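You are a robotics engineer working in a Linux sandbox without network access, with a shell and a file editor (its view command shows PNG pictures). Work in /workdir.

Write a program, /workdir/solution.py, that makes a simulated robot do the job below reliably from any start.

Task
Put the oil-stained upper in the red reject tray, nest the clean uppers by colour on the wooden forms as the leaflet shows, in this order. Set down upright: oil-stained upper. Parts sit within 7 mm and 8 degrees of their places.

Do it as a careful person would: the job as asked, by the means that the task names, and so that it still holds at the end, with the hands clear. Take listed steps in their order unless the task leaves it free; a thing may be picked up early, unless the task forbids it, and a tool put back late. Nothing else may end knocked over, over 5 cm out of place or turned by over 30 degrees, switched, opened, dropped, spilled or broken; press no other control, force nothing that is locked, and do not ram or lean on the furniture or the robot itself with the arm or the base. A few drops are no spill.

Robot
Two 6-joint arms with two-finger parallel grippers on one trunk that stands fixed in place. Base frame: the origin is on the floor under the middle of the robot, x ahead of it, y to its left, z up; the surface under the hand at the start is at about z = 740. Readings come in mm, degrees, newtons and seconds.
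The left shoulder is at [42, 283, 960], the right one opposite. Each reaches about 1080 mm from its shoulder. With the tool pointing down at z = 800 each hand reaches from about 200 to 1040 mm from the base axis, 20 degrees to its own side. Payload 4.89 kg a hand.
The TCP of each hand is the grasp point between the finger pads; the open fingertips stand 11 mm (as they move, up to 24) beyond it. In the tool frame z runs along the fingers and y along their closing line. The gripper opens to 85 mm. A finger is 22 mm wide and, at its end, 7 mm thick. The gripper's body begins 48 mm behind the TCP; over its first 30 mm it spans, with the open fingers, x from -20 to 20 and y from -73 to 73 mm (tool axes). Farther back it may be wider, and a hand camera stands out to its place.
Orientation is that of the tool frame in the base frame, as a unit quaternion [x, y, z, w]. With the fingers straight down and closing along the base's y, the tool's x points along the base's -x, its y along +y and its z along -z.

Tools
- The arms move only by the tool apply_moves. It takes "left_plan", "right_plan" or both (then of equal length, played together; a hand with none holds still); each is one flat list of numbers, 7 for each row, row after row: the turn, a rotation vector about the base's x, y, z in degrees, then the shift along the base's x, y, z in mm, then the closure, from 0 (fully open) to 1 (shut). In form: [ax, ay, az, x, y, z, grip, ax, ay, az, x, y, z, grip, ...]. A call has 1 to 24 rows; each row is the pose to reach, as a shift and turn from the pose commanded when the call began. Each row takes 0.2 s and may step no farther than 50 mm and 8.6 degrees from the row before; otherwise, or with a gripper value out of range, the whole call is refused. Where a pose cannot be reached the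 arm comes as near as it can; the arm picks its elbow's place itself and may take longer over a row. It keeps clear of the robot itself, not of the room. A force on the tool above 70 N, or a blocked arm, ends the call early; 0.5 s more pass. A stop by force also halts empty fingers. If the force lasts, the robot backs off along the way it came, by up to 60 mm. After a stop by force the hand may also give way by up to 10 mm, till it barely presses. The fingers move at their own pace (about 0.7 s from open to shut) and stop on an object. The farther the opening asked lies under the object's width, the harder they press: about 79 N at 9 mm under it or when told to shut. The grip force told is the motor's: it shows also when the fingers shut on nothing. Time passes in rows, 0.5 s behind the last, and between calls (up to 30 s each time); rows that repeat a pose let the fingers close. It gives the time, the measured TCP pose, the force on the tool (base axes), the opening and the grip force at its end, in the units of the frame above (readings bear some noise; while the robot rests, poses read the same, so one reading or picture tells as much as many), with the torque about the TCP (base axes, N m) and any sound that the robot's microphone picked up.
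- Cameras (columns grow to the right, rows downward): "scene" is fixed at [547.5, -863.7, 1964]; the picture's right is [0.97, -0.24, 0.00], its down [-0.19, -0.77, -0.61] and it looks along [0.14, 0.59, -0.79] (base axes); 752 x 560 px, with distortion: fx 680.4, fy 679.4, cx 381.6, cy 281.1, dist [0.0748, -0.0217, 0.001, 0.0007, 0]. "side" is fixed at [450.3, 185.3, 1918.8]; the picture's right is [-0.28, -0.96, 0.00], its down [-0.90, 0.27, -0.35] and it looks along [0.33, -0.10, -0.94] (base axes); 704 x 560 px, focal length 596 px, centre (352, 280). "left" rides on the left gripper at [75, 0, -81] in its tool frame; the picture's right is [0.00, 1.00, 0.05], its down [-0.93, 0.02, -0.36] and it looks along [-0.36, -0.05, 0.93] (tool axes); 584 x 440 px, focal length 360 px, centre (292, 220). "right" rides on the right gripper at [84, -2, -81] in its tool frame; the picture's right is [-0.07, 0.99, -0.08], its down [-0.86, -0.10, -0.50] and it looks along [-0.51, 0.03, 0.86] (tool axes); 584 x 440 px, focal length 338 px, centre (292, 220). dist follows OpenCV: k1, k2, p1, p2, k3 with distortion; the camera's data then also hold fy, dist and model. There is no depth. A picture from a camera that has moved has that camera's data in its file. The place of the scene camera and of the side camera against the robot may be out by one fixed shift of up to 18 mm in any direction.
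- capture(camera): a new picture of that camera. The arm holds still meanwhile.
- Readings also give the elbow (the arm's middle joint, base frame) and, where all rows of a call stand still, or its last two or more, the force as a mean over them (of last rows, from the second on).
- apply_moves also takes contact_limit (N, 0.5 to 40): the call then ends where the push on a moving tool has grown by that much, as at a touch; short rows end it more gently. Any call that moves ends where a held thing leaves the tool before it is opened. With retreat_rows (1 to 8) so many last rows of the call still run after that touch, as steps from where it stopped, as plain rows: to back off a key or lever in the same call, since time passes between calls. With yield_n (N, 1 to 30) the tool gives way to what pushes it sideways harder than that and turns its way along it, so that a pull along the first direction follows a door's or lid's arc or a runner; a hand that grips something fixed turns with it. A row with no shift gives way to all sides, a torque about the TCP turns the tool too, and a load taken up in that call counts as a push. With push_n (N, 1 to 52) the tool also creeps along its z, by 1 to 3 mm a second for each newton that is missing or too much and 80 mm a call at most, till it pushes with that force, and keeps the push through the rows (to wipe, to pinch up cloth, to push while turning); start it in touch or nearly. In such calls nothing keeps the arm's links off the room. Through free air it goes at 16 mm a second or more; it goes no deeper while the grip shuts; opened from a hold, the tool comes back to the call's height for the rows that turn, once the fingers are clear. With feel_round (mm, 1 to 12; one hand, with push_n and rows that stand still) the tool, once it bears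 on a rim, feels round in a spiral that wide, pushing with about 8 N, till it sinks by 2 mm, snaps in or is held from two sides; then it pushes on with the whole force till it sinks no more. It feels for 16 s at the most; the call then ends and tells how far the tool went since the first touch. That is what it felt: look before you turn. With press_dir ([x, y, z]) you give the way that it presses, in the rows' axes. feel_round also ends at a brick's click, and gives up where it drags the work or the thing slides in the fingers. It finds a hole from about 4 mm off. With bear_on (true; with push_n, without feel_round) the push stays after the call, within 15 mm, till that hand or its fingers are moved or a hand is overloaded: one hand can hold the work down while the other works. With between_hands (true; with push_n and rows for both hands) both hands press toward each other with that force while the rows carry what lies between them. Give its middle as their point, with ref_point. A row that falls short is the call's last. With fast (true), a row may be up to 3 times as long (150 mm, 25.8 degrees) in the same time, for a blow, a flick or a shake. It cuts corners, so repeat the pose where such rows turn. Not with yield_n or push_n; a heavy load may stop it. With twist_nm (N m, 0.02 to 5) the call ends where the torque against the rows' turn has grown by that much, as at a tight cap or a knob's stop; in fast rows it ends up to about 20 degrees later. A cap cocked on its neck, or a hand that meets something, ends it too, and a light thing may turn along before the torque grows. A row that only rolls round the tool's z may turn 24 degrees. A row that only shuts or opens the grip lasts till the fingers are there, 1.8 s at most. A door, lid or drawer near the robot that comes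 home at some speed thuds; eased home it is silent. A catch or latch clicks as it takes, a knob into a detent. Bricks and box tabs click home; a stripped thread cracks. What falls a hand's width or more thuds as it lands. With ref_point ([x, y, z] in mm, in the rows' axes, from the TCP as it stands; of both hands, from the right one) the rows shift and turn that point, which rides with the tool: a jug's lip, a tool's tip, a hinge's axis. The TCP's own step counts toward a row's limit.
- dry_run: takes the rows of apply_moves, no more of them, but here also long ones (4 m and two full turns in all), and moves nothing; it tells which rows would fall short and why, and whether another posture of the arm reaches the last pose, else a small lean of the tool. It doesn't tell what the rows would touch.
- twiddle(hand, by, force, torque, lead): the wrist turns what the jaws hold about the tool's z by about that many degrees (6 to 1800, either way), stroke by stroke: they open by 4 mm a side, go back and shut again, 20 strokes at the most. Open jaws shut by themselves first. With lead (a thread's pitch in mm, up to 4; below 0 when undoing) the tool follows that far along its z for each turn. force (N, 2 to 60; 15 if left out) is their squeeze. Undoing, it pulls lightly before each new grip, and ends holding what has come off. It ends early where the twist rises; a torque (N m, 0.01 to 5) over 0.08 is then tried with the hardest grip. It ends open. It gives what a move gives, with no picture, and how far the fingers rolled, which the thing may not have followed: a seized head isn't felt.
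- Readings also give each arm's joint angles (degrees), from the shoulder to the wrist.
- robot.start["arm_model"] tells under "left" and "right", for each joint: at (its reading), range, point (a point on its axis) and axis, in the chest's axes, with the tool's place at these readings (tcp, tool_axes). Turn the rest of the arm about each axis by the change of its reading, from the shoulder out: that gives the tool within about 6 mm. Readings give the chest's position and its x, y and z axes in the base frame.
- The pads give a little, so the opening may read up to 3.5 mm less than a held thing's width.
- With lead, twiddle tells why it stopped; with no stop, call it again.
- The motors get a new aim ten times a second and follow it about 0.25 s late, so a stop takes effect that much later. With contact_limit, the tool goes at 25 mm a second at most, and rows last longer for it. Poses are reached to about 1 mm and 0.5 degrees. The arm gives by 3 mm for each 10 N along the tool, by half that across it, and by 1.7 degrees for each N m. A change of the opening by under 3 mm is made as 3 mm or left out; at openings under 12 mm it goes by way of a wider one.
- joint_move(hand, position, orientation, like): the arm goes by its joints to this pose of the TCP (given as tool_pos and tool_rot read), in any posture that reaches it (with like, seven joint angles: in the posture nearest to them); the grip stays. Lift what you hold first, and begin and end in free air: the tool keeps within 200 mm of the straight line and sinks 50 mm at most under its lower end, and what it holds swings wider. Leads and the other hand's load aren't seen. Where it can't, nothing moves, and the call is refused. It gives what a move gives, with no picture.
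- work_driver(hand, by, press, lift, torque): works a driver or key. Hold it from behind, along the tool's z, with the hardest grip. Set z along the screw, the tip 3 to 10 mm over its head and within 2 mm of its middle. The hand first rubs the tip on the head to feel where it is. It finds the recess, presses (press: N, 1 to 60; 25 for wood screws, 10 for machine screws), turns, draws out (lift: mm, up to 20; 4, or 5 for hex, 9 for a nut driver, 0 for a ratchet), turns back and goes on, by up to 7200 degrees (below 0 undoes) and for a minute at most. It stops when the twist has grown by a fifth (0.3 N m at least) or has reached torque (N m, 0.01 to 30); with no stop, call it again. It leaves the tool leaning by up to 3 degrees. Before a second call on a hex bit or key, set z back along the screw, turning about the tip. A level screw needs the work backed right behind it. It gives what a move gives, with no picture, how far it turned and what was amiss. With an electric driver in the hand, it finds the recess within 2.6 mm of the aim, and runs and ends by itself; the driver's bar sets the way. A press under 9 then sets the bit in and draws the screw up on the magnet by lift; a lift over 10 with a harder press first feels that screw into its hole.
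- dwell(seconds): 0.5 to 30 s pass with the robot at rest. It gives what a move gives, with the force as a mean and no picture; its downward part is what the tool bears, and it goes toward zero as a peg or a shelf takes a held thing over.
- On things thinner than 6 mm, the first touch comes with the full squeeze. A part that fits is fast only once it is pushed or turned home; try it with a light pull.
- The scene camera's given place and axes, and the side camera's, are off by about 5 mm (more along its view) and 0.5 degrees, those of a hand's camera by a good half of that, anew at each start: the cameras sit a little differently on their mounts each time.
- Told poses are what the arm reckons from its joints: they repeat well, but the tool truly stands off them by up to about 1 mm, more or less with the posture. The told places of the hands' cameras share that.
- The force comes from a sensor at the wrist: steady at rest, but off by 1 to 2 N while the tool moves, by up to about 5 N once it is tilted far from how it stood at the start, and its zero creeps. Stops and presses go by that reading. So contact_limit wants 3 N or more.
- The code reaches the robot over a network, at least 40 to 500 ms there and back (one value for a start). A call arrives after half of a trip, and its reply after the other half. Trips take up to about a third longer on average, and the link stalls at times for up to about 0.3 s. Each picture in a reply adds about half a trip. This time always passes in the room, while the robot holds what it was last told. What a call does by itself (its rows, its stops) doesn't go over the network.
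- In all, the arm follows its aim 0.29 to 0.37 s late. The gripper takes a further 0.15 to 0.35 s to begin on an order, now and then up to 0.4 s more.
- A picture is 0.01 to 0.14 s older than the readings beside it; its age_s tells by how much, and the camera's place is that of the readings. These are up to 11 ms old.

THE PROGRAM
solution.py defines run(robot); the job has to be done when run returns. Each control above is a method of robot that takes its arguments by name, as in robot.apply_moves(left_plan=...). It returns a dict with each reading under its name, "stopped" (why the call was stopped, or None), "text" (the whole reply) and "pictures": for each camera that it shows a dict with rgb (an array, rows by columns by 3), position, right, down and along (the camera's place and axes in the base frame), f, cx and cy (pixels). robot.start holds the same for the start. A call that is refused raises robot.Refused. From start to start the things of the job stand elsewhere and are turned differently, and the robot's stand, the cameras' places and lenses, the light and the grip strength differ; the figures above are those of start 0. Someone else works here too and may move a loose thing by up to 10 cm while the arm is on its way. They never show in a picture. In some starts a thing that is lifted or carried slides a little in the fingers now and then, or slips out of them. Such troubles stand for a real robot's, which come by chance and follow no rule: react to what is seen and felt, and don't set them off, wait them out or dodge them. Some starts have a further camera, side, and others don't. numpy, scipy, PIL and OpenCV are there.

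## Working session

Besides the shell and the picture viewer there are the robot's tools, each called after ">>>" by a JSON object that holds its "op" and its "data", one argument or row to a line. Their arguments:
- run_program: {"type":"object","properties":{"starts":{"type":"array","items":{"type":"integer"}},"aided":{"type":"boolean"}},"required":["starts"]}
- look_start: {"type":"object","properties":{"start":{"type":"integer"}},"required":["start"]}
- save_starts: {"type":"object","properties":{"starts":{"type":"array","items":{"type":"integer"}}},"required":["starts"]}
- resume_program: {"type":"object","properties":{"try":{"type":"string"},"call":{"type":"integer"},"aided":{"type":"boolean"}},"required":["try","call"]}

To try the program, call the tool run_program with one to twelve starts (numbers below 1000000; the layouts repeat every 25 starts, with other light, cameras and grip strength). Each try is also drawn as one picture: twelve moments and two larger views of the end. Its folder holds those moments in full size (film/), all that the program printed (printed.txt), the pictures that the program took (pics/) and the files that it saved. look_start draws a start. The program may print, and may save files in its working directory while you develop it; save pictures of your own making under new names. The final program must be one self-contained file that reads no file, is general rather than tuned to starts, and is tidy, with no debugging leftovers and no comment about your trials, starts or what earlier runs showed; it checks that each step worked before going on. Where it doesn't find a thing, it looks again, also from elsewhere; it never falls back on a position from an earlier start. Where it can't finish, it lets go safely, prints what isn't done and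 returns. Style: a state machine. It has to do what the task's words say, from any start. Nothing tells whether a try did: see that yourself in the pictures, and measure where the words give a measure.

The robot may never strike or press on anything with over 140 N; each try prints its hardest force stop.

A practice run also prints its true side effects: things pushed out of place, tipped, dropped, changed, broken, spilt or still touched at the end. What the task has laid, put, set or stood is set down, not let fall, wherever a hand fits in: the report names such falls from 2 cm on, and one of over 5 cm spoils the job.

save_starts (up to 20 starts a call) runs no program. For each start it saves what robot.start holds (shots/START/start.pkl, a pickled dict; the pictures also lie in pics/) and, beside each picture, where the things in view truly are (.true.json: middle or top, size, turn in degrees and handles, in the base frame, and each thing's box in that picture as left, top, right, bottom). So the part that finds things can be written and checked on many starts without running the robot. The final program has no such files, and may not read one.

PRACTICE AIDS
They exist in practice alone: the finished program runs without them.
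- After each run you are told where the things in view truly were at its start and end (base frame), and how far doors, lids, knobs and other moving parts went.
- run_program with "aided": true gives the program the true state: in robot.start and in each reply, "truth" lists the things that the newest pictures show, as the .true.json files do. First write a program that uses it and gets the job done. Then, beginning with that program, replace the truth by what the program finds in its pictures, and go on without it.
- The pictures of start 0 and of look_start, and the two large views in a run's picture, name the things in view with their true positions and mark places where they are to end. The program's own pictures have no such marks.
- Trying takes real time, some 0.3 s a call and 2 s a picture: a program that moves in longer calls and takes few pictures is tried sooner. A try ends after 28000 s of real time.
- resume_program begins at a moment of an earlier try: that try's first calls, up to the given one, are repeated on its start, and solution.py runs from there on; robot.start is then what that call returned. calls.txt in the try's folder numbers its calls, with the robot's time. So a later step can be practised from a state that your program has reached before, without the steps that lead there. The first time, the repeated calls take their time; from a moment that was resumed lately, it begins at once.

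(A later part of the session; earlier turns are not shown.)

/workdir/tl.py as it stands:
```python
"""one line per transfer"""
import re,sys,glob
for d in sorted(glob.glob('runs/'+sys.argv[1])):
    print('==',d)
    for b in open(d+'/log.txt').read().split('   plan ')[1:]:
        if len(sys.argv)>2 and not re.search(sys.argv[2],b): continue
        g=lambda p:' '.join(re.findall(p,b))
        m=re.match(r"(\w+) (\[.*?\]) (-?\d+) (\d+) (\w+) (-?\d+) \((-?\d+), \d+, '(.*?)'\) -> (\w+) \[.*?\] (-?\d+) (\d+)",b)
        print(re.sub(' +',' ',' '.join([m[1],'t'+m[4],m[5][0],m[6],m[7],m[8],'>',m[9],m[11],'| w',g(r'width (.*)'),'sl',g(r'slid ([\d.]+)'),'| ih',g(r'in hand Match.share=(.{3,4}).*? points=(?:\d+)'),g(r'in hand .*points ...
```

>>> {"op": "run_program", "data": {
  "starts": [347,350,351,352,353,354,355,356,357,358,359,360],
  "aided": true
}}

```text
start 347: the program ran to its end; ended at 769 s after 292 calls; force stops 0; side effects: none; picture: runs/030_start347/film.png
truly, at the start (base frame, mm): oil-stained upper middle [618.0, -376.0, 790.0], turned 3.0 degrees; red reject tray top [749.0, -520.0, 742.0], turned 93.0 degrees; small brown upper middle [611.0, -151.0, 789.0], turned 152.0 degrees; small brown upper middle [437.0, 366.0, 789.0], turned 126.0 degrees; small brown upper middle [1015.0, -324.0, 789.0], turned -179.0 degrees; small brown upper middle [783.0, 338.0, 789.0], turned -4.0 degrees; small brown upper middle [872.0, 511.0, 789.0], turned -26.0 degrees; small black upper middle [637.0, 130.0, 789.0], turned -143.0 degrees; small black upper middle [793.0, 186.0, 789.0], turned -7.0 degrees; small black upper middle [605.0, 253.0, 789.0], turned 7.0 degrees; small black upper middle [848.0, -210.0, 789.0], turned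 177.0 degrees; red reject tray middle [749.0, -520.0, 753.0], turned -87.0 degrees
truly, at the end (base frame, mm): oil-stained upper middle [749.0, -518.0, 793.0], turned 3.0 degrees; red reject tray top [749.0, -520.0, 742.0], turned 93.0 degrees; small brown upper middle [783.0, 49.0, 801.0], turned 12.0 degrees; small brown upper middle [780.0, 47.0, 837.0], turned 9.0 degrees; small brown upper middle [780.0, 46.0, 849.0], turned 8.0 degrees; small brown upper middle [782.0, 48.0, 813.0], turned 11.0 degrees; small brown upper middle [781.0, 48.0, 825.0], turned 10.0 degrees; small black upper middle [806.0, -70.0, 813.0], turned 10.0 degrees; small black upper middle [808.0, -69.0, 801.0], turned 11.0 degrees; small black upper middle [805.0, -70.0, 825.0], turned 10.0 degrees; small black upper middle [805.0, -71.0, 837.0], turned 9.0 degrees
The grip did not hold.
The grip did not hold.
Done: the oil-stained upper stands in the reject tray and the clean uppers are nested by colour.

start 350: the program ran to its end; ended at 630 s after 265 calls; force stops 0; side effects: none; picture: runs/030_start350/film.png
truly, at the start (base frame, mm): oil-stained upper middle [1049.0, -221.0, 791.0], turned -165.0 degrees; red reject tray top [884.0, -442.0, 744.0], turned 100.0 degrees; small brown upper middle [623.0, -96.0, 789.0], turned -127.0 degrees; small brown upper middle [844.0, 218.0, 789.0], turned -178.0 degrees; small brown upper middle [886.0, -136.0, 789.0], turned 8.0 degrees; small brown upper middle [627.0, 151.0, 789.0], turned 103.0 degrees; small brown upper middle [836.0, 575.0, 789.0], turned 148.0 degrees; small black upper middle [896.0, 443.0, 789.0], turned 7.0 degrees; small black upper middle [613.0, 489.0, 789.0], turned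 74.0 degrees; small black upper middle [616.0, 321.0, 789.0], turned -176.0 degrees; small black upper middle [708.0, -303.0, 789.0], turned 170.0 degrees
truly, at the end (base frame, mm): oil-stained upper middle [882.0, -442.0, 794.0], turned -170.0 degrees; red reject tray top [884.0, -442.0, 744.0], turned 100.0 degrees; small brown upper middle [826.0, 99.0, 823.0], turned 15.0 degrees; small brown upper middle [829.0, 100.0, 800.0], turned 16.0 degrees; small brown upper middle [826.0, 99.0, 846.0], turned 15.0 degrees; small brown upper middle [827.0, 100.0, 811.0], turned 15.0 degrees; small brown upper middle [826.0, 99.0, 834.0], turned 15.0 degrees; small black upper middle [856.0, -13.0, 835.0], turned 12.0 degrees; small black upper middle [857.0, -11.0, 811.0], turned 15.0 degrees; small black upper middle [858.0, -10.0, 800.0], turned 15.0 degrees; small black upper middle [856.0, -12.0, 823.0], turned 14.0 degrees
truly, parts that move: light switch rocker turns from -7 (shut) to 7 (open) degrees: 7 at the start, 7 to 7 on the way, 7 at the end
An upper slipped out of the fingers.
An upper slipped out of the fingers.
The upper is not where it was.
Done: the oil-stained upper stands in the reject tray and the clean uppers are nested by colour.

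start 351: the program ran to its end; ended at 683 s after 332 calls; force stops 0; side effects: none; picture: runs/030_start351/film.png
truly, at the start (base frame, mm): oil-stained upper middle [1032.0, -338.0, 788.0], turned 18.0 degrees; red reject tray top [844.0, -514.0, 741.0], turned 95.0 degrees; small brown upper middle [791.0, -317.0, 790.0], turned 168.0 degrees; small brown upper middle [874.0, 220.0, 790.0], turned 15.0 degrees; small brown upper middle [928.0, -219.0, 790.0], turned 13.0 degrees; small brown upper middle [850.0, 338.0, 790.0], turned -2.0 degrees; small brown upper middle [578.0, -201.0, 790.0], turned 76.0 degrees; small black upper middle [891.0, 465.0, 790.0], turned 155.0 degrees; small black upper middle [625.0, 410.0, 790.0], turned -150.0 degrees; small black upper middle [572.0, 233.0, 790.0], turned -26.0 degrees; small black upper middle [581.0, 21.0, 790.0], turned -80.0 degrees; red reject tray middle [844.0, -514.0, 752.0], turned -85.0 degrees
truly, at the end (base frame, mm): oil-stained upper middle [844.0, -514.0, 792.0], turned 4.0 degrees; red reject tray top [844.0, -514.0, 741.0], turned 95.0 degrees; small brown upper middle [836.0, 43.0, 839.0], turned 11.0 degrees; small brown upper middle [839.0, 45.0, 802.0], turned 13.0 degrees; small brown upper middle [836.0, 42.0, 851.0], turned 10.0 degrees; small brown upper middle [836.0, 44.0, 826.0], turned 12.0 degrees; small brown upper middle [837.0, 44.0, 814.0], turned 12.0 degrees; small black upper middle [862.0, -74.0, 839.0], turned 13.0 degrees; small black upper middle [863.0, -73.0, 827.0], turned 13.0 degrees; small black upper middle [864.0, -73.0, 814.0], turned 12.0 degrees; small black upper middle [865.0, -73.0, 802.0], turned 12.0 degrees
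An upper slipped out of the fingers.
An upper slipped out of the fingers.
An upper slipped out of the fingers.
An upper slipped out of the fingers.
An upper slipped out of the fingers.
Done: the oil-stained upper stands in the reject tray and the clean uppers are nested by colour.

start 352: the program ran to its end; ended at 636 s after 294 calls; force stops 0; side effects: none; picture: runs/030_start352/film.png
truly, at the start (base frame, mm): oil-stained upper middle [642.0, -424.0, 787.0], turned -3.0 degrees; red reject tray top [646.0, -604.0, 740.0], turned 80.0 degrees; small brown upper middle [636.0, 82.0, 787.0], turned 20.0 degrees; small brown upper middle [718.0, 378.0, 787.0], turned 111.0 degrees; small brown upper middle [798.0, -328.0, 787.0], turned -19.0 degrees; small brown upper middle [797.0, -494.0, 787.0], turned 168.0 degrees; small brown upper middle [769.0, 234.0, 787.0], turned -23.0 degrees; small black upper middle [996.0, 325.0, 787.0], turned -171.0 degrees; small black upper middle [945.0, 204.0, 787.0], turned -4.0 degrees; small black upper middle [847.0, 86.0, 787.0], turned 157.0 degrees; small black upper middle [589.0, -248.0, 787.0], turned 177.0 degrees; red reject tray middle [646.0, -604.0, 750.0], turned -100.0 degrees; orange t-shirt middle [635.0, -812.0, 779.0], its own corners (two of the hem, then the upper outer ends) [[641.0, -718.0, 739.0], [653.0, -825.0, 737.0], [520.0, -714.0, 748.0], [704.0, -753.0, 737.0]], the middle of its top edge [588.0, -917.0, 740.0], 12% lying open
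truly, at the end (base frame, mm): oil-stained upper middle [647.0, -604.0, 791.0], turned -10.0 degrees; red reject tray top [646.0, -604.0, 740.0], turned 80.0 degrees; small brown upper middle [814.0, -67.0, 799.0], turned -7.0 degrees; small brown upper middle [810.0, -68.0, 835.0], turned -9.0 degrees; small brown upper middle [811.0, -67.0, 823.0], turned -9.0 degrees; small brown upper middle [812.0, -67.0, 811.0], turned -8.0 degrees; small brown upper middle [810.0, -69.0, 847.0], turned -10.0 degrees; small black upper middle [794.0, -188.0, 836.0], turned -10.0 degrees; small black upper middle [796.0, -187.0, 811.0], turned -9.0 degrees; small black upper middle [795.0, -187.0, 823.0], turned -9.0 degrees; small black upper middle [797.0, -187.0, 799.0], turned -8.0 degrees; orange t-shirt middle [635.0, -812.0, 779.0], its own corners (two of the hem, then the upper outer ends) [[641.0, -718.0, 739.0], [653.0, -825.0, 737.0], [520.0, -714.0, 748.0], [704.0, -753.0, 737.0]], the middle of its top edge [588.0, -917.0, 740.0], 12% lying open
An upper slipped out of the fingers.
Done: the oil-stained upper stands in the reject tray and the clean uppers are nested by colour.

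start 353: the program ran to its end; ended at 506 s after 231 calls; force stops 0; side effects: none; picture: runs/030_start353/film.png
truly, at the start (base frame, mm): oil-stained upper middle [520.0, 67.0, 800.0], turned 8.0 degrees; red reject tray top [878.0, -444.0, 753.0], turned 100.0 degrees; small brown upper middle [795.0, 242.0, 801.0], turned 45.0 degrees; small brown upper middle [601.0, 536.0, 801.0], turned 17.0 degrees; small brown upper middle [928.0, -150.0, 801.0], turned 3.0 degrees; small brown upper middle [952.0, -272.0, 801.0], turned 23.0 degrees; small brown upper middle [779.0, 571.0, 801.0], turned 97.0 degrees; small black upper middle [715.0, -180.0, 801.0], turned -1.0 degrees; small black upper middle [774.0, -316.0, 801.0], turned 2.0 degrees; small black upper middle [506.0, 329.0, 801.0], turned -19.0 degrees; small black upper middle [800.0, 409.0, 801.0], turned 30.0 degrees
truly, at the end (base frame, mm): oil-stained upper middle [877.0, -442.0, 804.0], turned 10.0 degrees; red reject tray top [878.0, -444.0, 753.0], turned 100.0 degrees; small brown upper middle [813.0, 118.0, 813.0], turned 14.0 degrees; small brown upper middle [810.0, 117.0, 850.0], turned 14.0 degrees; small brown upper middle [811.0, 117.0, 838.0], turned 14.0 degrees; small brown upper middle [810.0, 117.0, 863.0], turned 14.0 degrees; small brown upper middle [812.0, 118.0, 826.0], turned 14.0 degrees; small black upper middle [844.0, -3.0, 813.0], turned 15.0 degrees; small black upper middle [841.0, -4.0, 838.0], turned 14.0 degrees; small black upper middle [841.0, -4.0, 850.0], turned 14.0 degrees; small black upper middle [842.0, -4.0, 826.0], turned 15.0 degrees
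truly, parts that move: light switch rocker turns from -7 (shut) to 7 (open) degrees: 7 at the start, 7 to 7 on the way, 7 at the end
The upper is not where it was.
Done: the oil-stained upper stands in the reject tray and the clean uppers are nested by colour.

start 354: the program ran to its end; ended at 455 s after 211 calls; force stops 0; side effects: none; picture: runs/030_start354/film.png
truly, at the start (base frame, mm): oil-stained upper middle [541.0, 171.0, 784.0], turned 30.0 degrees; red reject tray top [756.0, -566.0, 736.0], turned 95.0 degrees; small brown upper middle [831.0, 260.0, 781.0], turned 169.0 degrees; small brown upper middle [592.0, 407.0, 781.0], turned 49.0 degrees; small brown upper middle [822.0, -397.0, 781.0], turned -16.0 degrees; small brown upper middle [796.0, 118.0, 781.0], turned 41.0 degrees; small brown upper middle [573.0, -93.0, 781.0], turned 138.0 degrees; small black upper middle [778.0, -254.0, 781.0], turned 0.0 degrees; small black upper middle [595.0, -402.0, 781.0], turned 159.0 degrees; small black upper middle [794.0, 427.0, 781.0], turned 15.0 degrees; small black upper middle [531.0, -283.0, 781.0], turned 31.0 degrees; red reject tray middle [756.0, -566.0, 747.0], turned -85.0 degrees; orange t-shirt middle [712.0, -792.0, 776.0], its own corners (two of the hem, then the upper outer ends) [[703.0, -698.0, 736.0], [731.0, -802.0, 734.0], [582.0, -712.0, 744.0], [771.0, -722.0, 733.0]], the middle of its top edge [681.0, -902.0, 736.0], 12% lying open
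truly, at the end (base frame, mm): oil-stained upper middle [755.0, -565.0, 788.0], turned -175.0 degrees; red reject tray top [756.0, -566.0, 736.0], turned 95.0 degrees; small brown upper middle [772.0, -30.0, 816.0], turned 1.0 degrees; small brown upper middle [771.0, -31.0, 827.0], turned 0.0 degrees; small brown upper middle [771.0, -31.0, 839.0], turned 0.0 degrees; small brown upper middle [774.0, -30.0, 793.0], turned 1.0 degrees; small brown upper middle [773.0, -30.0, 804.0], turned 0.0 degrees; small black upper middle [776.0, -147.0, 793.0], turned 1.0 degrees; small black upper middle [775.0, -147.0, 804.0], turned 0.0 degrees; small black upper middle [774.0, -147.0, 828.0], turned 0.0 degrees; small black upper middle [774.0, -147.0, 816.0], turned 0.0 degrees
Done: the oil-stained upper stands in the reject tray and the clean uppers are nested by colour.

start 355: the program ran to its end; ended at 558 s after 242 calls; force stops 0; side effects: none; picture: runs/030_start355/film.png
truly, at the start (base frame, mm): oil-stained upper middle [831.0, 583.0, 798.0], turned 124.0 degrees; red reject tray top [731.0, -417.0, 751.0], turned 105.0 degrees; small brown upper middle [907.0, -109.0, 797.0], turned 12.0 degrees; small brown upper middle [525.0, 519.0, 797.0], turned 160.0 degrees; small brown upper middle [705.0, -118.0, 797.0], turned 26.0 degrees; small brown upper middle [978.0, -304.0, 797.0], turned 19.0 degrees; small brown upper middle [818.0, 276.0, 797.0], turned 26.0 degrees; small black upper middle [590.0, 172.0, 797.0], turned -144.0 degrees; small black upper middle [836.0, 443.0, 797.0], turned -176.0 degrees; small black upper middle [570.0, 359.0, 797.0], turned -3.0 degrees; small black upper middle [746.0, -265.0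, 797.0], turned -179.0 degrees; red reject tray middle [731.0, -417.0, 762.0], turned -75.0 degrees
truly, at the end (base frame, mm): oil-stained upper middle [731.0, -416.0, 802.0], turned 15.0 degrees; red reject tray top [731.0, -417.0, 751.0], turned 105.0 degrees; small brown upper middle [823.0, 133.0, 855.0], turned 6.0 degrees; small brown upper middle [824.0, 133.0, 832.0], turned 6.0 degrees; small brown upper middle [825.0, 133.0, 820.0], turned 6.0 degrees; small brown upper middle [823.0, 133.0, 843.0], turned 6.0 degrees; small brown upper middle [826.0, 134.0, 808.0], turned 7.0 degrees; small black upper middle [841.0, 16.0, 808.0], turned 7.0 degrees; small black upper middle [840.0, 16.0, 820.0], turned 6.0 degrees; small black upper middle [838.0, 15.0, 844.0], turned 6.0 degrees; small black upper middle [839.0, 16.0, 832.0], turned 6.0 degrees
truly, parts that move: light switch rocker turns from -7 (shut) to 7 (open) degrees: 7 at the start, 7 to 7 on the way, 7 at the end
The upper is not where it was.
Done: the oil-stained upper stands in the reject tray and the clean uppers are nested by colour.

start 356: the program ran to its end; ended at 509 s after 245 calls; force stops 0; side effects: none; picture: runs/030_start356/film.png
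truly, at the start (base frame, mm): oil-stained upper middle [685.0, -273.0, 791.0], turned 29.0 degrees; red reject tray top [849.0, -441.0, 744.0], turned 99.0 degrees; small brown upper middle [670.0, 104.0, 792.0], turned -26.0 degrees; small brown upper middle [714.0, 565.0, 792.0], turned 146.0 degrees; small brown upper middle [952.0, -152.0, 792.0], turned -9.0 degrees; small brown upper middle [963.0, 214.0, 792.0], turned 13.0 degrees; small brown upper middle [892.0, 569.0, 792.0], turned -121.0 degrees; small black upper middle [632.0, -58.0, 792.0], turned 172.0 degrees; small black upper middle [968.0, 390.0, 792.0], turned 8.0 degrees; small black upper middle [678.0, 410.0, 792.0], turned -34.0 degrees; small black upper middle [944.0, -274.0, 792.0], turned -5.0 degrees; red reject tray middle [849.0, -441.0, 755.0], turned -81.0 degrees
truly, at the end (base frame, mm): oil-stained upper middle [848.0, -439.0, 794.0], turned 9.0 degrees; red reject tray top [849.0, -441.0, 744.0], turned 99.0 degrees; small brown upper middle [920.0, 100.0, 816.0], turned 2.0 degrees; small brown upper middle [919.0, 100.0, 827.0], turned 1.0 degrees; small brown upper middle [918.0, 100.0, 839.0], turned 2.0 degrees; small brown upper middle [921.0, 100.0, 804.0], turned 2.0 degrees; small brown upper middle [918.0, 98.0, 852.0], turned -1.0 degrees; small black upper middle [926.0, -21.0, 816.0], turned 2.0 degrees; small black upper middle [925.0, -22.0, 841.0], turned 2.0 degrees; small black upper middle [925.0, -22.0, 828.0], turned 1.0 degrees; small black upper middle [928.0, -21.0, 804.0], turned 3.0 degrees
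truly, parts that move: light switch rocker turns from -7 (shut) to 7 (open) degrees: 7 at the start, 7 to 7 on the way, 7 at the end
The upper is not where it was.
Done: the oil-stained upper stands in the reject tray and the clean uppers are nested by colour.

start 357: the program ran to its end; ended at 662 s after 268 calls; force stops 0; side effects: none; picture: runs/030_start357/film.png
truly, at the start (base frame, mm): oil-stained upper middle [648.0, 227.0, 797.0], turned 92.0 degrees; red reject tray top [830.0, -675.0, 750.0], turned 71.0 degrees; small brown upper middle [712.0, 36.0, 797.0], turned -77.0 degrees; small brown upper middle [808.0, 152.0, 797.0], turned -12.0 degrees; small brown upper middle [887.0, -424.0, 797.0], turned -4.0 degrees; small brown upper middle [1001.0, 147.0, 797.0], turned -5.0 degrees; small brown upper middle [1115.0, 263.0, 797.0], turned -24.0 degrees; small black upper middle [702.0, -512.0, 797.0], turned 176.0 degrees; small black upper middle [636.0, -224.0, 797.0], turned 116.0 degrees; small black upper middle [901.0, 18.0, 797.0], turned 7.0 degrees; small black upper middle [885.0, -550.0, 797.0], turned -23.0 degrees
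truly, at the end (base frame, mm): oil-stained upper middle [829.0, -674.0, 801.0], turned 162.0 degrees; red reject tray top [830.0, -675.0, 750.0], turned 71.0 degrees; small brown upper middle [894.0, -128.0, 808.0], turned -9.0 degrees; small brown upper middle [893.0, -128.0, 820.0], turned -9.0 degrees; small brown upper middle [892.0, -128.0, 832.0], turned -10.0 degrees; small brown upper middle [891.0, -128.0, 856.0], turned -9.0 degrees; small brown upper middle [891.0, -128.0, 844.0], turned -10.0 degrees; small black upper middle [874.0, -247.0, 832.0], turned -8.0 degrees; small black upper middle [877.0, -246.0, 808.0], turned -6.0 degrees; small black upper middle [874.0, -248.0, 845.0], turned -11.0 degrees; small black upper middle [875.0, -246.0, 820.0], turned -7.0 degrees
truly, parts that move: light switch rocker turns from -7 (shut) to 7 (open) degrees: 7 at the start, 7 to 7 on the way, 7 at the end
The upper sits off its place.
An upper slipped out of the fingers.
Done: the oil-stained upper stands in the reject tray and the clean uppers are nested by colour.

start 358: the program ran to its end; ended at 554 s after 255 calls; force stops 0; side effects: none; picture: runs/030_start358/film.png
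truly, at the start (base frame, mm): oil-stained upper middle [877.0, -48.0, 780.0], turned -168.0 degrees; red reject tray top [796.0, -352.0, 735.0], turned 91.0 degrees; small brown upper middle [638.0, 373.0, 779.0], turned -110.0 degrees; small brown upper middle [929.0, -166.0, 779.0], turned 24.0 degrees; small brown upper middle [591.0, 179.0, 779.0], turned 21.0 degrees; small brown upper middle [907.0, 453.0, 779.0], turned 19.0 degrees; small brown upper middle [846.0, 303.0, 779.0], turned 169.0 degrees; small black upper middle [707.0, -51.0, 779.0], turned 123.0 degrees; small black upper middle [1005.0, 649.0, 779.0], turned 115.0 degrees; small black upper middle [656.0, -204.0, 779.0], turned 19.0 degrees; small black upper middle [746.0, 655.0, 779.0], turned 178.0 degrees
truly, at the end (base frame, mm): oil-stained upper middle [796.0, -352.0, 784.0], turned -179.0 degrees; red reject tray top [796.0, -352.0, 735.0], turned 91.0 degrees; small brown upper middle [824.0, 189.0, 813.0], turned 2.0 degrees; small brown upper middle [823.0, 190.0, 837.0], turned 4.0 degrees; small brown upper middle [825.0, 189.0, 802.0], turned 3.0 degrees; small brown upper middle [823.0, 189.0, 825.0], turned 2.0 degrees; small brown upper middle [826.0, 190.0, 791.0], turned 4.0 degrees; small black upper middle [835.0, 75.0, 791.0], turned 4.0 degrees; small black upper middle [833.0, 74.0, 827.0], turned 3.0 degrees; small black upper middle [834.0, 74.0, 803.0], turned 3.0 degrees; small black upper middle [833.0, 74.0, 815.0], turned 2.0 degrees
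truly, parts that move: light switch rocker turns from -7 (shut) to 7 (open) degrees: 7 at the start, 7 to 7 on the way, 7 at the end
An upper slipped out of the fingers.
An upper slipped out of the fingers.
Done: the oil-stained upper stands in the reject tray and the clean uppers are nested by colour.

start 359: the program ran to its end; ended at 592 s after 231 calls; force stops 0; side effects: none; picture: runs/030_start359/film.png
truly, at the start (base frame, mm): oil-stained upper middle [560.0, -274.0, 782.0], turned -32.0 degrees; red reject tray top [706.0, -459.0, 735.0], turned 99.0 degrees; small brown upper middle [550.0, 144.0, 781.0], turned 20.0 degrees; small brown upper middle [908.0, -288.0, 781.0], turned -4.0 degrees; small brown upper middle [820.0, -153.0, 781.0], turned -134.0 degrees; small brown upper middle [981.0, 383.0, 781.0], turned 1.0 degrees; small brown upper middle [974.0, 508.0, 781.0], turned 11.0 degrees; small black upper middle [540.0, 561.0, 781.0], turned -168.0 degrees; small black upper middle [746.0, 210.0, 781.0], turned -16.0 degrees; small black upper middle [556.0, 335.0, 781.0], turned 95.0 degrees; small black upper middle [493.0, -12.0, 781.0], turned -48.0 degrees; red reject tray middle [706.0, -459.0, 746.0], turned -81.0 degrees
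truly, at the end (base frame, mm): oil-stained upper middle [706.0, -459.0, 785.0], turned 8.0 degrees; red reject tray top [706.0, -459.0, 735.0], turned 99.0 degrees; small brown upper middle [777.0, 97.0, 792.0], turned 0.0 degrees; small brown upper middle [775.0, 96.0, 815.0], turned -1.0 degrees; small brown upper middle [776.0, 96.0, 804.0], turned -1.0 degrees; small brown upper middle [774.0, 96.0, 827.0], turned -1.0 degrees; small brown upper middle [774.0, 96.0, 840.0], turned 0.0 degrees; small black upper middle [773.0, -21.0, 828.0], turned -1.0 degrees; small black upper middle [775.0, -21.0, 804.0], turned -1.0 degrees; small black upper middle [774.0, -21.0, 816.0], turned -1.0 degrees; small black upper middle [776.0, -21.0, 792.0], turned 0.0 degrees
The upper is not where it was.
Done: the oil-stained upper stands in the reject tray and the clean uppers are nested by colour.

start 360: the program ran to its end; ended at 566 s after 256 calls; force stops 0; side effects: none; picture: runs/030_start360/film.png
truly, at the start (base frame, mm): oil-stained upper middle [742.0, 294.0, 794.0], turned -113.0 degrees; red reject tray top [614.0, -650.0, 747.0], turned 89.0 degrees; small brown upper middle [493.0, -117.0, 795.0], turned -159.0 degrees; small brown upper middle [820.0, -538.0, 795.0], turned 172.0 degrees; small brown upper middle [609.0, 161.0, 795.0], turned 2.0 degrees; small brown upper middle [581.0, -494.0, 795.0], turned -9.0 degrees; small brown upper middle [878.0, 288.0, 795.0], turned 74.0 degrees; small black upper middle [498.0, -334.0, 795.0], turned -97.0 degrees; small black upper middle [812.0, 10.0, 795.0], turned -18.0 degrees; small black upper middle [747.0, -362.0, 795.0], turned -14.0 degrees; small black upper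 middle [881.0, 128.0, 795.0], turned -20.0 degrees
truly, at the end (base frame, mm): oil-stained upper middle [614.0, -651.0, 798.0], turned 0.0 degrees; red reject tray top [614.0, -650.0, 747.0], turned 89.0 degrees; small brown upper middle [753.0, -123.0, 807.0], turned -9.0 degrees; small brown upper middle [751.0, -123.0, 831.0], turned -10.0 degrees; small brown upper middle [752.0, -123.0, 819.0], turned -10.0 degrees; small brown upper middle [750.0, -123.0, 856.0], turned -9.0 degrees; small brown upper middle [750.0, -122.0, 843.0], turned -8.0 degrees; small black upper middle [736.0, -243.0, 807.0], turned -9.0 degrees; small black upper middle [733.0, -244.0, 831.0], turned -11.0 degrees; small black upper middle [734.0, -244.0, 819.0], turned -10.0 degrees; small black upper middle [732.0, -244.0, 844.0], turned -12.0 degrees; red reject tray middle [614.0, -650.0, 758.0], turned -91.0 degrees; orange t-shirt middle [570.0, -867.0, 787.0], its own corners (two of the hem, then the upper outer ends) [[576.0, -773.0, 747.0], [587.0, -881.0, 745.0], [455.0, -768.0, 756.0], [639.0, -808.0, 745.0]], the middle of its top edge [522.0, -972.0, 748.0], 12% lying open
The upper is not where it was.
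The upper sits off its place.
Done: the oil-stained upper stands in the reject tray and the clean uppers are nested by colour.
```

```bash
cd /workdir && cp -r src src_030; python tl.py 030_start347; python tl.py 030_start351; python tl.py 030_start357;  python tl.py '030_start3[56][0289]' SETBACK
```

```text
== runs/030_start347
tray t0 r -165 0 neck > tray 0 | w 53.2 87.0 sl 3.6 | ih 0.95 98) [-0.5 -0.4 0.5] [0.1 0.1 0.2] | z 0.6 | [1.2 2.2 0.5] [ 0.4 0. -0.8] 0.33 
black t0 l 180 0 neck > black 0 | w 50.7 95.1 sl | ih | z | The grip did not hold [6 
black t0 l 180 -15 neck > black 0 | w 51.7 95.2 sl | ih | z | The grip did not hold [6 
black t0 l -90 0 tab faces > black 0 | w 2.1 90.2 sl | ih 0.97 97) [2.4 0.4 1. ] [ 0.2 -0.7 -2.1] | z 0. | [ 0.4 0.3 -1.1] [ 1.2 -0.2 -3.3] 0.44 
brown t0 r -90 0 tab faces > brown 0 | w 2.1 91.2 sl | ih 0.97 94) [1.8 0.2 0.1] [ 0.2 -0.3 -2.4] | z -0.6 | [-1.4 2.3 -1. ] [-0.4 -0.2 -0.3] 0.47 
black t0 l -90 0 tab faces > black 2 | w 2.1 90.9 sl | ih 1.0, 87) [0.7 0.4 0.7] [ 0.2 -0.3 -2.1] | z 0.3 | [ 1.2 0. -0.4] [ 1.2 -0.3 -3.1] 0.41 
brown t0 l -90 0 tab faces > brown 2 | w 2.1 90.8 sl | ih 0.97 93) [ 2.1 -0.3 0.7] [ 0.1 -0.6 -2.1] | z -0.2 | [0.4 1.1 0.4] [ 0.3 -0.1 0.7] 0.12 
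black t0 r -90 0 tab faces > black 5 | w 2.1 90.8 sl | ih 0.96 94) [3.6 0.2 0.8] [ 0.1 -0.8 -2.1] | z 0.2 | [-0.3 1.5 0.3] [ 1. -0.4 -1.7] 0.25 
brown t0 l -90 0 tab faces > brown 5 | w 2.1 91.0 sl | ih 0.97 91) [ 1.1 -0.3 0. ] [ 0.1 -0.2 -2.4] | z -0.7 | [-1.2 0.8 0.9] [-0.3 0.1 1.5] 0.25 
black t0 r 90 -31 tab faces > black 7 | w 2.1 90.7 sl | ih 1.0, 91) [ 0.8 -0.4 0. ] [ 0.1 -0.2 -2.5] | z -0.6 | [2.3 2. 0.9] [ 1.3 -0.1 -2.2] 0.35 
brown t0 l -90 0 tab faces > brown 7 | w 2.1 90.3 sl | ih 0.95 92) [ 0.7 -0.7 0.1] [-0. -0.1 -2.5] | z -0.6 | [0.9 1. 1.1] [ 1.1 -0.1 -2.6] 0.35 
brown t0 r 180 30 tab edges > None 0 | w 7.6 96.7 sl | ih 0.97 72) [-0.3 -1.1 1. ] [-0.2 0.1 0.3] | z 1.2 | [1.1 2.2 0.1] [-0. 0.4 0.3] 
brown t0 l -90 0 tab faces > brown 10 | w 2.1 90.7 sl | ih 0.95 91) [ 1.8 -0.1 0.2] [ 0.1 -0.4 -1.9] | z -0.8 | [ 1.4 -0.4 0.8] [ 0.8 -0.4 -1.7] 0.25 
== runs/030_start351
tray t0 r 180 -15 neck > tray 0 | w 51.1 61.5 sl | ih 0.96 108) [ 0.1 -0.2 1. ] [-0.1 -0.2 1. ] | z 0.9 | [ 0.2 -0.4 0.7] [ 0.5 -0.2 -1. ] 0.15 
black t0 l 180 -15 neck > black 0 | w 52.4 61.9 sl | ih 1.0, 101) [0.5 0.3 1.7] [ 0. -0.4 -0.4] | z | An upper slipped out of 
black t107 l 90 60 neck > None 0 | w 59.7 62.5 sl | ih 0.73 63) [-1.6 0.5 -0.8] [ 0.1 -0.1 0. ] | z 3.2 | [-2.2 -0.8 0.1] [ 0.1 -0.3 -0.4] 
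black t0 l 180 -15 neck > black 0 | w 52.8 50.7 sl | ih 1.0, 101) [ 0.1 -0.8 1.7] [-0. -0.3 0.2] | z 1.1 | [0.4 0.4 0.3] [0.3 0.2 0.9] 0.12 
brown t0 l 180 0 neck > brown 0 | w 51.7 61.8 sl | ih 0.97 84) [ 0.2 -0.1 1.1] [ 0. -0.1 -0.2] | z 0.7 | [ 0.2 0.3 -0.2] [ 0.5 0.4 -0. ] 0.09 
black t0 r 0 0 neck > black 2 | w 52.4 61.9 sl | ih 0.94 101) [-1. -0.5 0.3] [-0.1 0.3 0. ] | z 0.3 | [ 1.1 -0.3 0.4] [0.2 0.1 0.3] 0.15 
brown t0 l 180 0 neck > brown 2 | w 51.7 61.7 sl | ih 0.98 84) [ 0.3 -0.4 1.1] [ 0. -0.2 0. ] | z 0.6 | [ 1.3 0.2 -0.5] [ 0.5 -0. -0.5] 0.19 
black t0 l 180 -30 neck > black 5 | w 52.8 61.9 sl | ih 1.0, 95) [ 0.6 -0.4 1.3] [ 0. -0.4 -0.1] | z | An upper slipped out of 
black t0 l 180 -30 neck > black 5 | w 53.2 52.0 sl | ih 1.0, 93) [0.2 0.1 1.6] [ 0. -0.4 -0.3] | z 1.1 | [ 2.3 -0.1 1. ] [-0.1 -0.6 1.6] 0.23 
brown t0 l 0 0 neck > brown 5 | w 52.1 62.1 sl | ih 0.97 93) [-0.2 1.2 1.5] [0. 0.2 0.5] | z 1. | [ 0.8 -0.3 0.7] [ 0.2 -0.1 -1.5] 0.19 
black t0 l 180 0 neck > None 0 | w 51.7 61.7 sl | ih 0.96 84) [0.2 0.5 1.4] [ 0.1 -0.2 0. ] | z | An upper slipped out of 
black t0 l 180 -30 neck > black 7 | w 52.8 61.4 sl | ih 0.98 96) [ 0.4 -1. 1.2] [-0.1 -0.4 0. ] | z 0.9 | [ 2.4 -0.4 1.9] [ 0.4 -1.5 -1. ] 0.16 
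brown t0 r 165 -15 neck > brown 7 | w 53.2 55.4 sl | ih 0.98 93) [0.3 0.2 0.6] [-0. -0.1 0.1] | z 0.9 | [-0.5 -1. 2.4] [ 1.1 -0. -1.4] 0.38 
brown t0 r 0 15 neck > brown 10 | w 52.8 51.9 sl | ih 0.98 98) [-0.6 -0.3 0.4] [ 0. 0.1 -0.1] | z | An upper slipped out of 
brown t7 r 180 0 neck > None 0 | w 52.1 61.9 sl | ih 0.96 77) [ 1. -0.6 0.9] [-0. -0.3 -0.4] | z | An upper slipped out of 
brown t0 r 165 -15 neck > brown 10 | w 53.2 54.3 sl | ih 1.0, 91) [ 0.6 -0.5 0.7] [ 0. -0.2 -0. ] | z -0. | [ 0.7 -0.9 1.4] [ 1.3 -0.8 -3. ] 0.42 
== runs/030_start357
tray t0 r 180 0 neck > tray 0 | w 51.2 30.5 sl | ih 0.97 93) [0.1 0.3 0.8] [-0.1 -0. 0.1] | z 0.6 | [ 0.9 -0.4 0.7] [-0.1 -0.5 1.1] 0.15 
black t0 r 165 0 neck > black 0 | w 51.5 30.4 sl 7.4 | ih 1.0, 0.93 94) [-0.4 -0.6 1. ] [ 0. -0. 0.2] 48) [-0.4 -1.9 0.5] [-0.2 0.1 -2.7] | z 2.3 | [-0.6 1.8 -0.8] [0.6 0.2 1. ] 0.21 
brown t0 r 180 0 neck > brown 0 | w 50.4 24.7 sl | ih 0.97 102) [-0.4 -0.1 0.7] [ 0. 0. -0.1] | z 0.5 | [-0.2 0.7 0.4] [ 1.2 1. -0.1] 0.2 
black t0 r 165 0 neck > black 2 | w 51.5 30.5 sl | ih 0.97 89) [0.2 0.8 1.2] [ 0. -0.1 -0.2] | z 0.8 | [-0.8 1.1 -0.6] [ 0.8 0.1 -0.5] 0.14 
brown t0 r 180 -15 neck > brown 2 | w 50.7 25.0 sl | ih 1.0, 94) [0.2 0.5 0.7] [ 0.1 -0.1 -0.4] | z 0.9 | [0.2 0.5 0.3] [0.7 0.3 0.2] 0.1 
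black t0 r 165 0 neck > black 5 | w 51.2 30.0 sl | ih 0.97 84) [0.2 0.1 1.4] [ 0. -0.2 -0. ] | z 0.2 | [1.5 1.5 0.6] [ 1.4 -1.6 -0.9] 0.21 
brown t0 r 0 15 neck > brown 5 | w 50.7 27.2 sl | ih 0.98 102) [-0.1 -0.6 0.6] [0. 0. 0.] | z 7.2 | [ 1.9 -0.5 0.5] [ 0.4 -1.8 -1.8] 0.23 
black t0 r 165 -15 neck > black 7 | w 51.5 30.3 sl | ih 1.0, 102) [ 0.2 -0.3 1.5] [ 0. -0.3 -0. ] | z 8.1 | [ 1.3 -0.8 0.1] [ 0.9 -0.2 -2.8] 0.37 
brown t0 l 180 -45 neck > brown 7 | w 50.4 23.8 sl 4.8 | ih 1.0, 1.0, 62) [ 0.3 -0.2 0.1] [-0. -0.1 -0.2] 38) [-2.1 -0.1 -0.3] [-0.2 0.4 -0. ] | z 3.4 | [-3.7 0.2 1.2] [-0.5 -1.5 -0. ] 0.75 The upper sits off its p 
brown t6 r 180 -15 neck > brown 7 | w 50.7 27.4 sl | ih 0.96 31) [ 0.3 0.2 -0.3] [-0. -0. 0.4] | z 0.7 | [ 3.7 -0.7 1.2] [ 0.4 -1.8 -1.9] 0.24 
brown t0 l -165 -45 neck > brown 10 | w 52.4 30.5 sl | ih 0.98 61) [0.3 0.2 0.4] [ 0.1 -0.2 -0.8] | z | An upper slipped out of 
brown t0 l 0 45 neck > brown 10 | w 50.7 23.8 sl | ih 1.0, 90) [0. 0.5 0.6] [ 0.1 -0. 0.2] | z 0.4 | [ 1.6 -0.8 1.1] [-0. -0.2 -0.7] 0.28 
== runs/030_start350
tray t0 r 180 45 neck > tray 0 | w 50.0 54.6 sl | ih 0.96 78) [ 0.1 -0.3 0.7] [ 0. -0.1 0.2] | z | An upper slipped out of 
brown t0 l 180 0 neck > brown 7 | w 49.3 53.4 sl | ih 1.0, 100) [-0.2 0.3 1. ] [ 0. -0. -0.] | z | An upper slipped out of 
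brown t0 l 180 0 neck > brown 7 | w sl | ih | z | The upper is not where i 
== runs/030_start352
brown t0 l 180 0 neck > brown 0 | w 49.5 52.0 sl | ih 0.94 95) [-0.1 -0.2 0.7] [ 0.1 -0. -0.1] | z | An upper slipped out of 
== runs/030_start358
brown t0 l -165 0 neck > brown 5 | w 49.8 18.4 sl | ih 0.98 106) [-0.1 0.2 0.6] [-0.1 -0.1 -0.5] | z | An upper slipped out of 
black t0 l 105 -30 neck > black 7 | w 59.7 31.7 sl | ih 0.93 100) [-2. -1.1 0.7] [-0.3 0. 0.6] | z | An upper slipped out of 
== runs/030_start359
black t0 l 180 0 neck > black 5 | w sl | ih | z | The upper is not where i 
== runs/030_start360
tray t0 r 0 -45 neck > tray 0 | w sl | ih | z | The upper is not where i 
tray t0 r 0 -45 neck > tray 0 | w 50.8 44.0 sl 4.0 | ih 0.67 28) [ 2.8 -1.8 -0.3] [ 0.1 -0.3 -2.9] | z -1.4 | [6. 0.3 0.9] [0.3 0.3 0.8] 0.9 The upper sits off its p 
```

View /workdir/runs/030_start357/film.png

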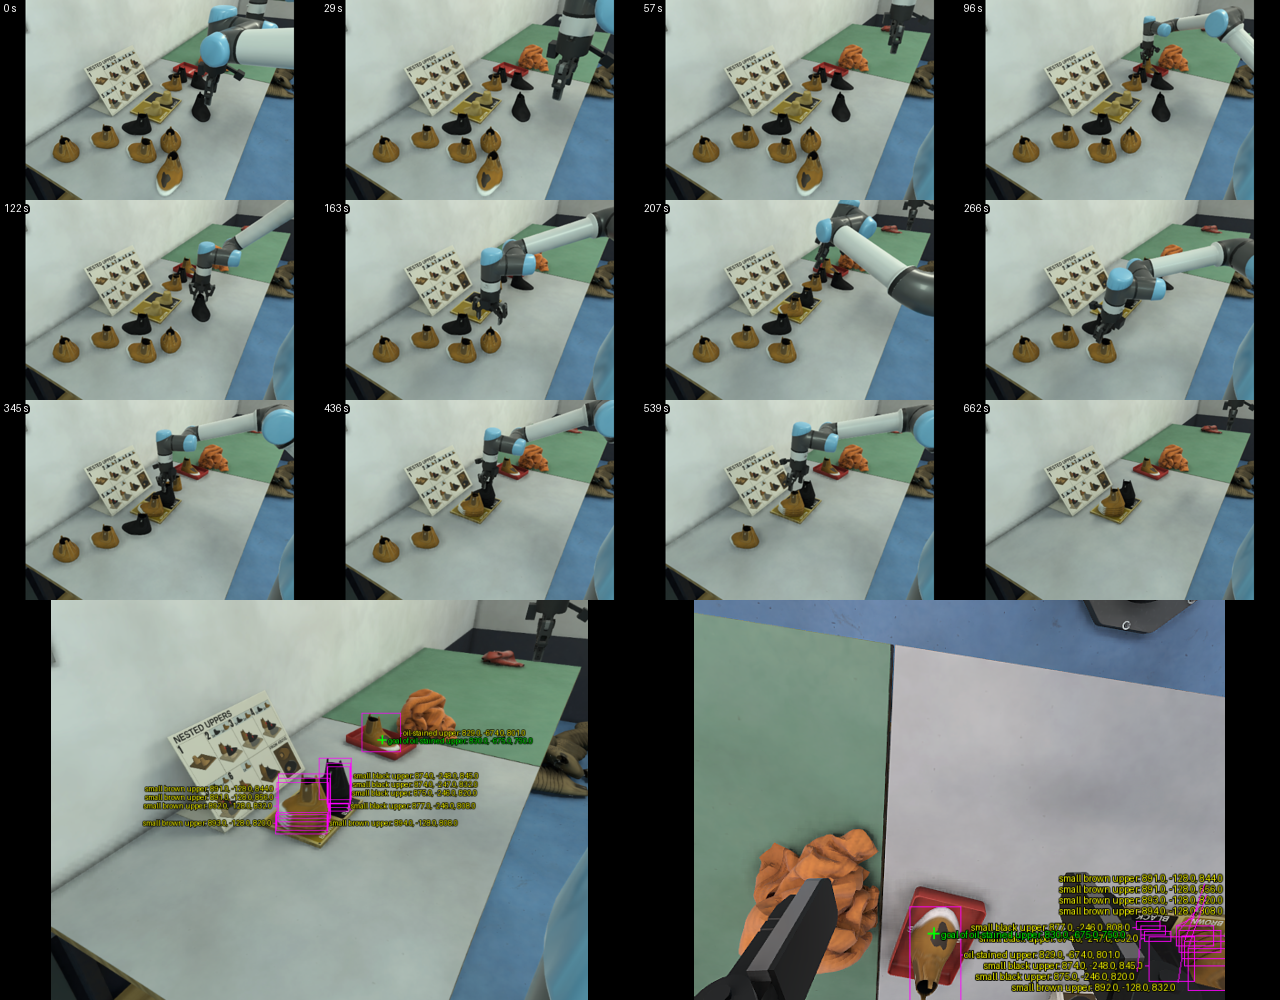

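```bash
cd /workdir && ls && cat build.py && wc -l src/*.py && cat xdrop.py
```

```text
bench.py
build.py
cl.py
devlib.py
dv.py
e1.py
e2.py
e3.py
e4.py
e5.py
e6.py
ed.py
ev.py
feas.py
fitbl.py
fitcl.py
fitrej.py
fitshape.py
fitshape2.py
gs.py
kin.py
lg.sh
mkrej.py
mock.py
mont.py
pics
rec.py
rs.py
runs
sc
shape.pkl
shots
sl.py
solution.py
src
src_021
src_028
src_030
start0
t1.py
t10.py
t2.py
t3.py
t4.py
t5.py
t6.py
t7.py
t8.py
t9.py
tl.py
tr.py
v1.py
w.py
x0.py
x1.py
x2.py
x3.py
xa.py
xb.py
xdrop.py
import sys,glob,re
s=''.join(open(f).read() for f in sorted(glob.glob('/workdir/src/*.py')))
if sys.argv[1]=='final':
    s=''.join(l for l in s.splitlines(True) if not re.match(r'\s*(log\(|if DEBUG)',l))
else:
    s+=''.join('\n\n'+open(f).read() for f in sys.argv[2:])+open('/workdir/rec.py').read()
compile(s,'solution.py','exec');open('/workdir/solution.py','w').write(s);print(len(s.splitlines()),'lines')
  175 src/a_kin.py
   94 src/b_pic.py
  140 src/c_shape.py
  167 src/d_fit.py
  184 src/e_find.py
   98 src/e_lost.py
  267 src/f_scene.py
  356 src/g_plan.py
   80 src/h_arms.py
  366 src/i_job.py
 1927 total
# practice only: opens the fingers at random places to exercise the recovery
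_carry = Job.carry
_X = dict(rng=None, n=0)
def carry(self):
    if _X['rng'] is None: _X['rng'] = np.random.default_rng(int(abs(self.scene.table) * 1e6) % 100000)
    rng, t, scene = _X['rng'], self.transfer, self.scene
    if t.place and self.setbacks == 0 and rng.random() < 0.75:
        hand = t.hand
        victims = [v for v in scene.things([t.upper]) if v.kind != 'board' and SIDE[hand] * v.pose.pos[1] > -120 and (v.kind != 'tray' or t.place == 'tray') and scene.edge_distance[cell_of(v.pose.pos)] > 120]
        for _ in range(25 * self.holds()):
            v = victims[rng.integers(len(victims))]
            c = v.pose.pos[:2] + rng.normal(0, 40, 2)
            for z in (60, 90, 125, 150, 175, 200):
                pose = Pose.flat(*c, scene.table + z, t.upper.pose.yaw + rng.random() * wrap(t.target.yaw - t.upper.pose.yaw)) @ self.load.pose.inverse()
                ob = Obstacles(scene, [t.upper])
                if ob.gap((pose @ self.load.pose).apply(np.vstack([LOAD_POINTS * k for k in (.3, .6, 1)]) * self.load.scale), 0.0) > 15: break
            if solve_joints(hand, pose) is not None and find_way(hand, self.arms.tool(hand), pose, ob, self.load):
                if self.travel(hand, pose, [t.upper]):
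                    log('  INJECT over', v.kind, z)
                    self.arms.open_to(hand, FULLY_OPEN)
                return self.slipped()
    return _carry(self)
Job.carry = carry
```

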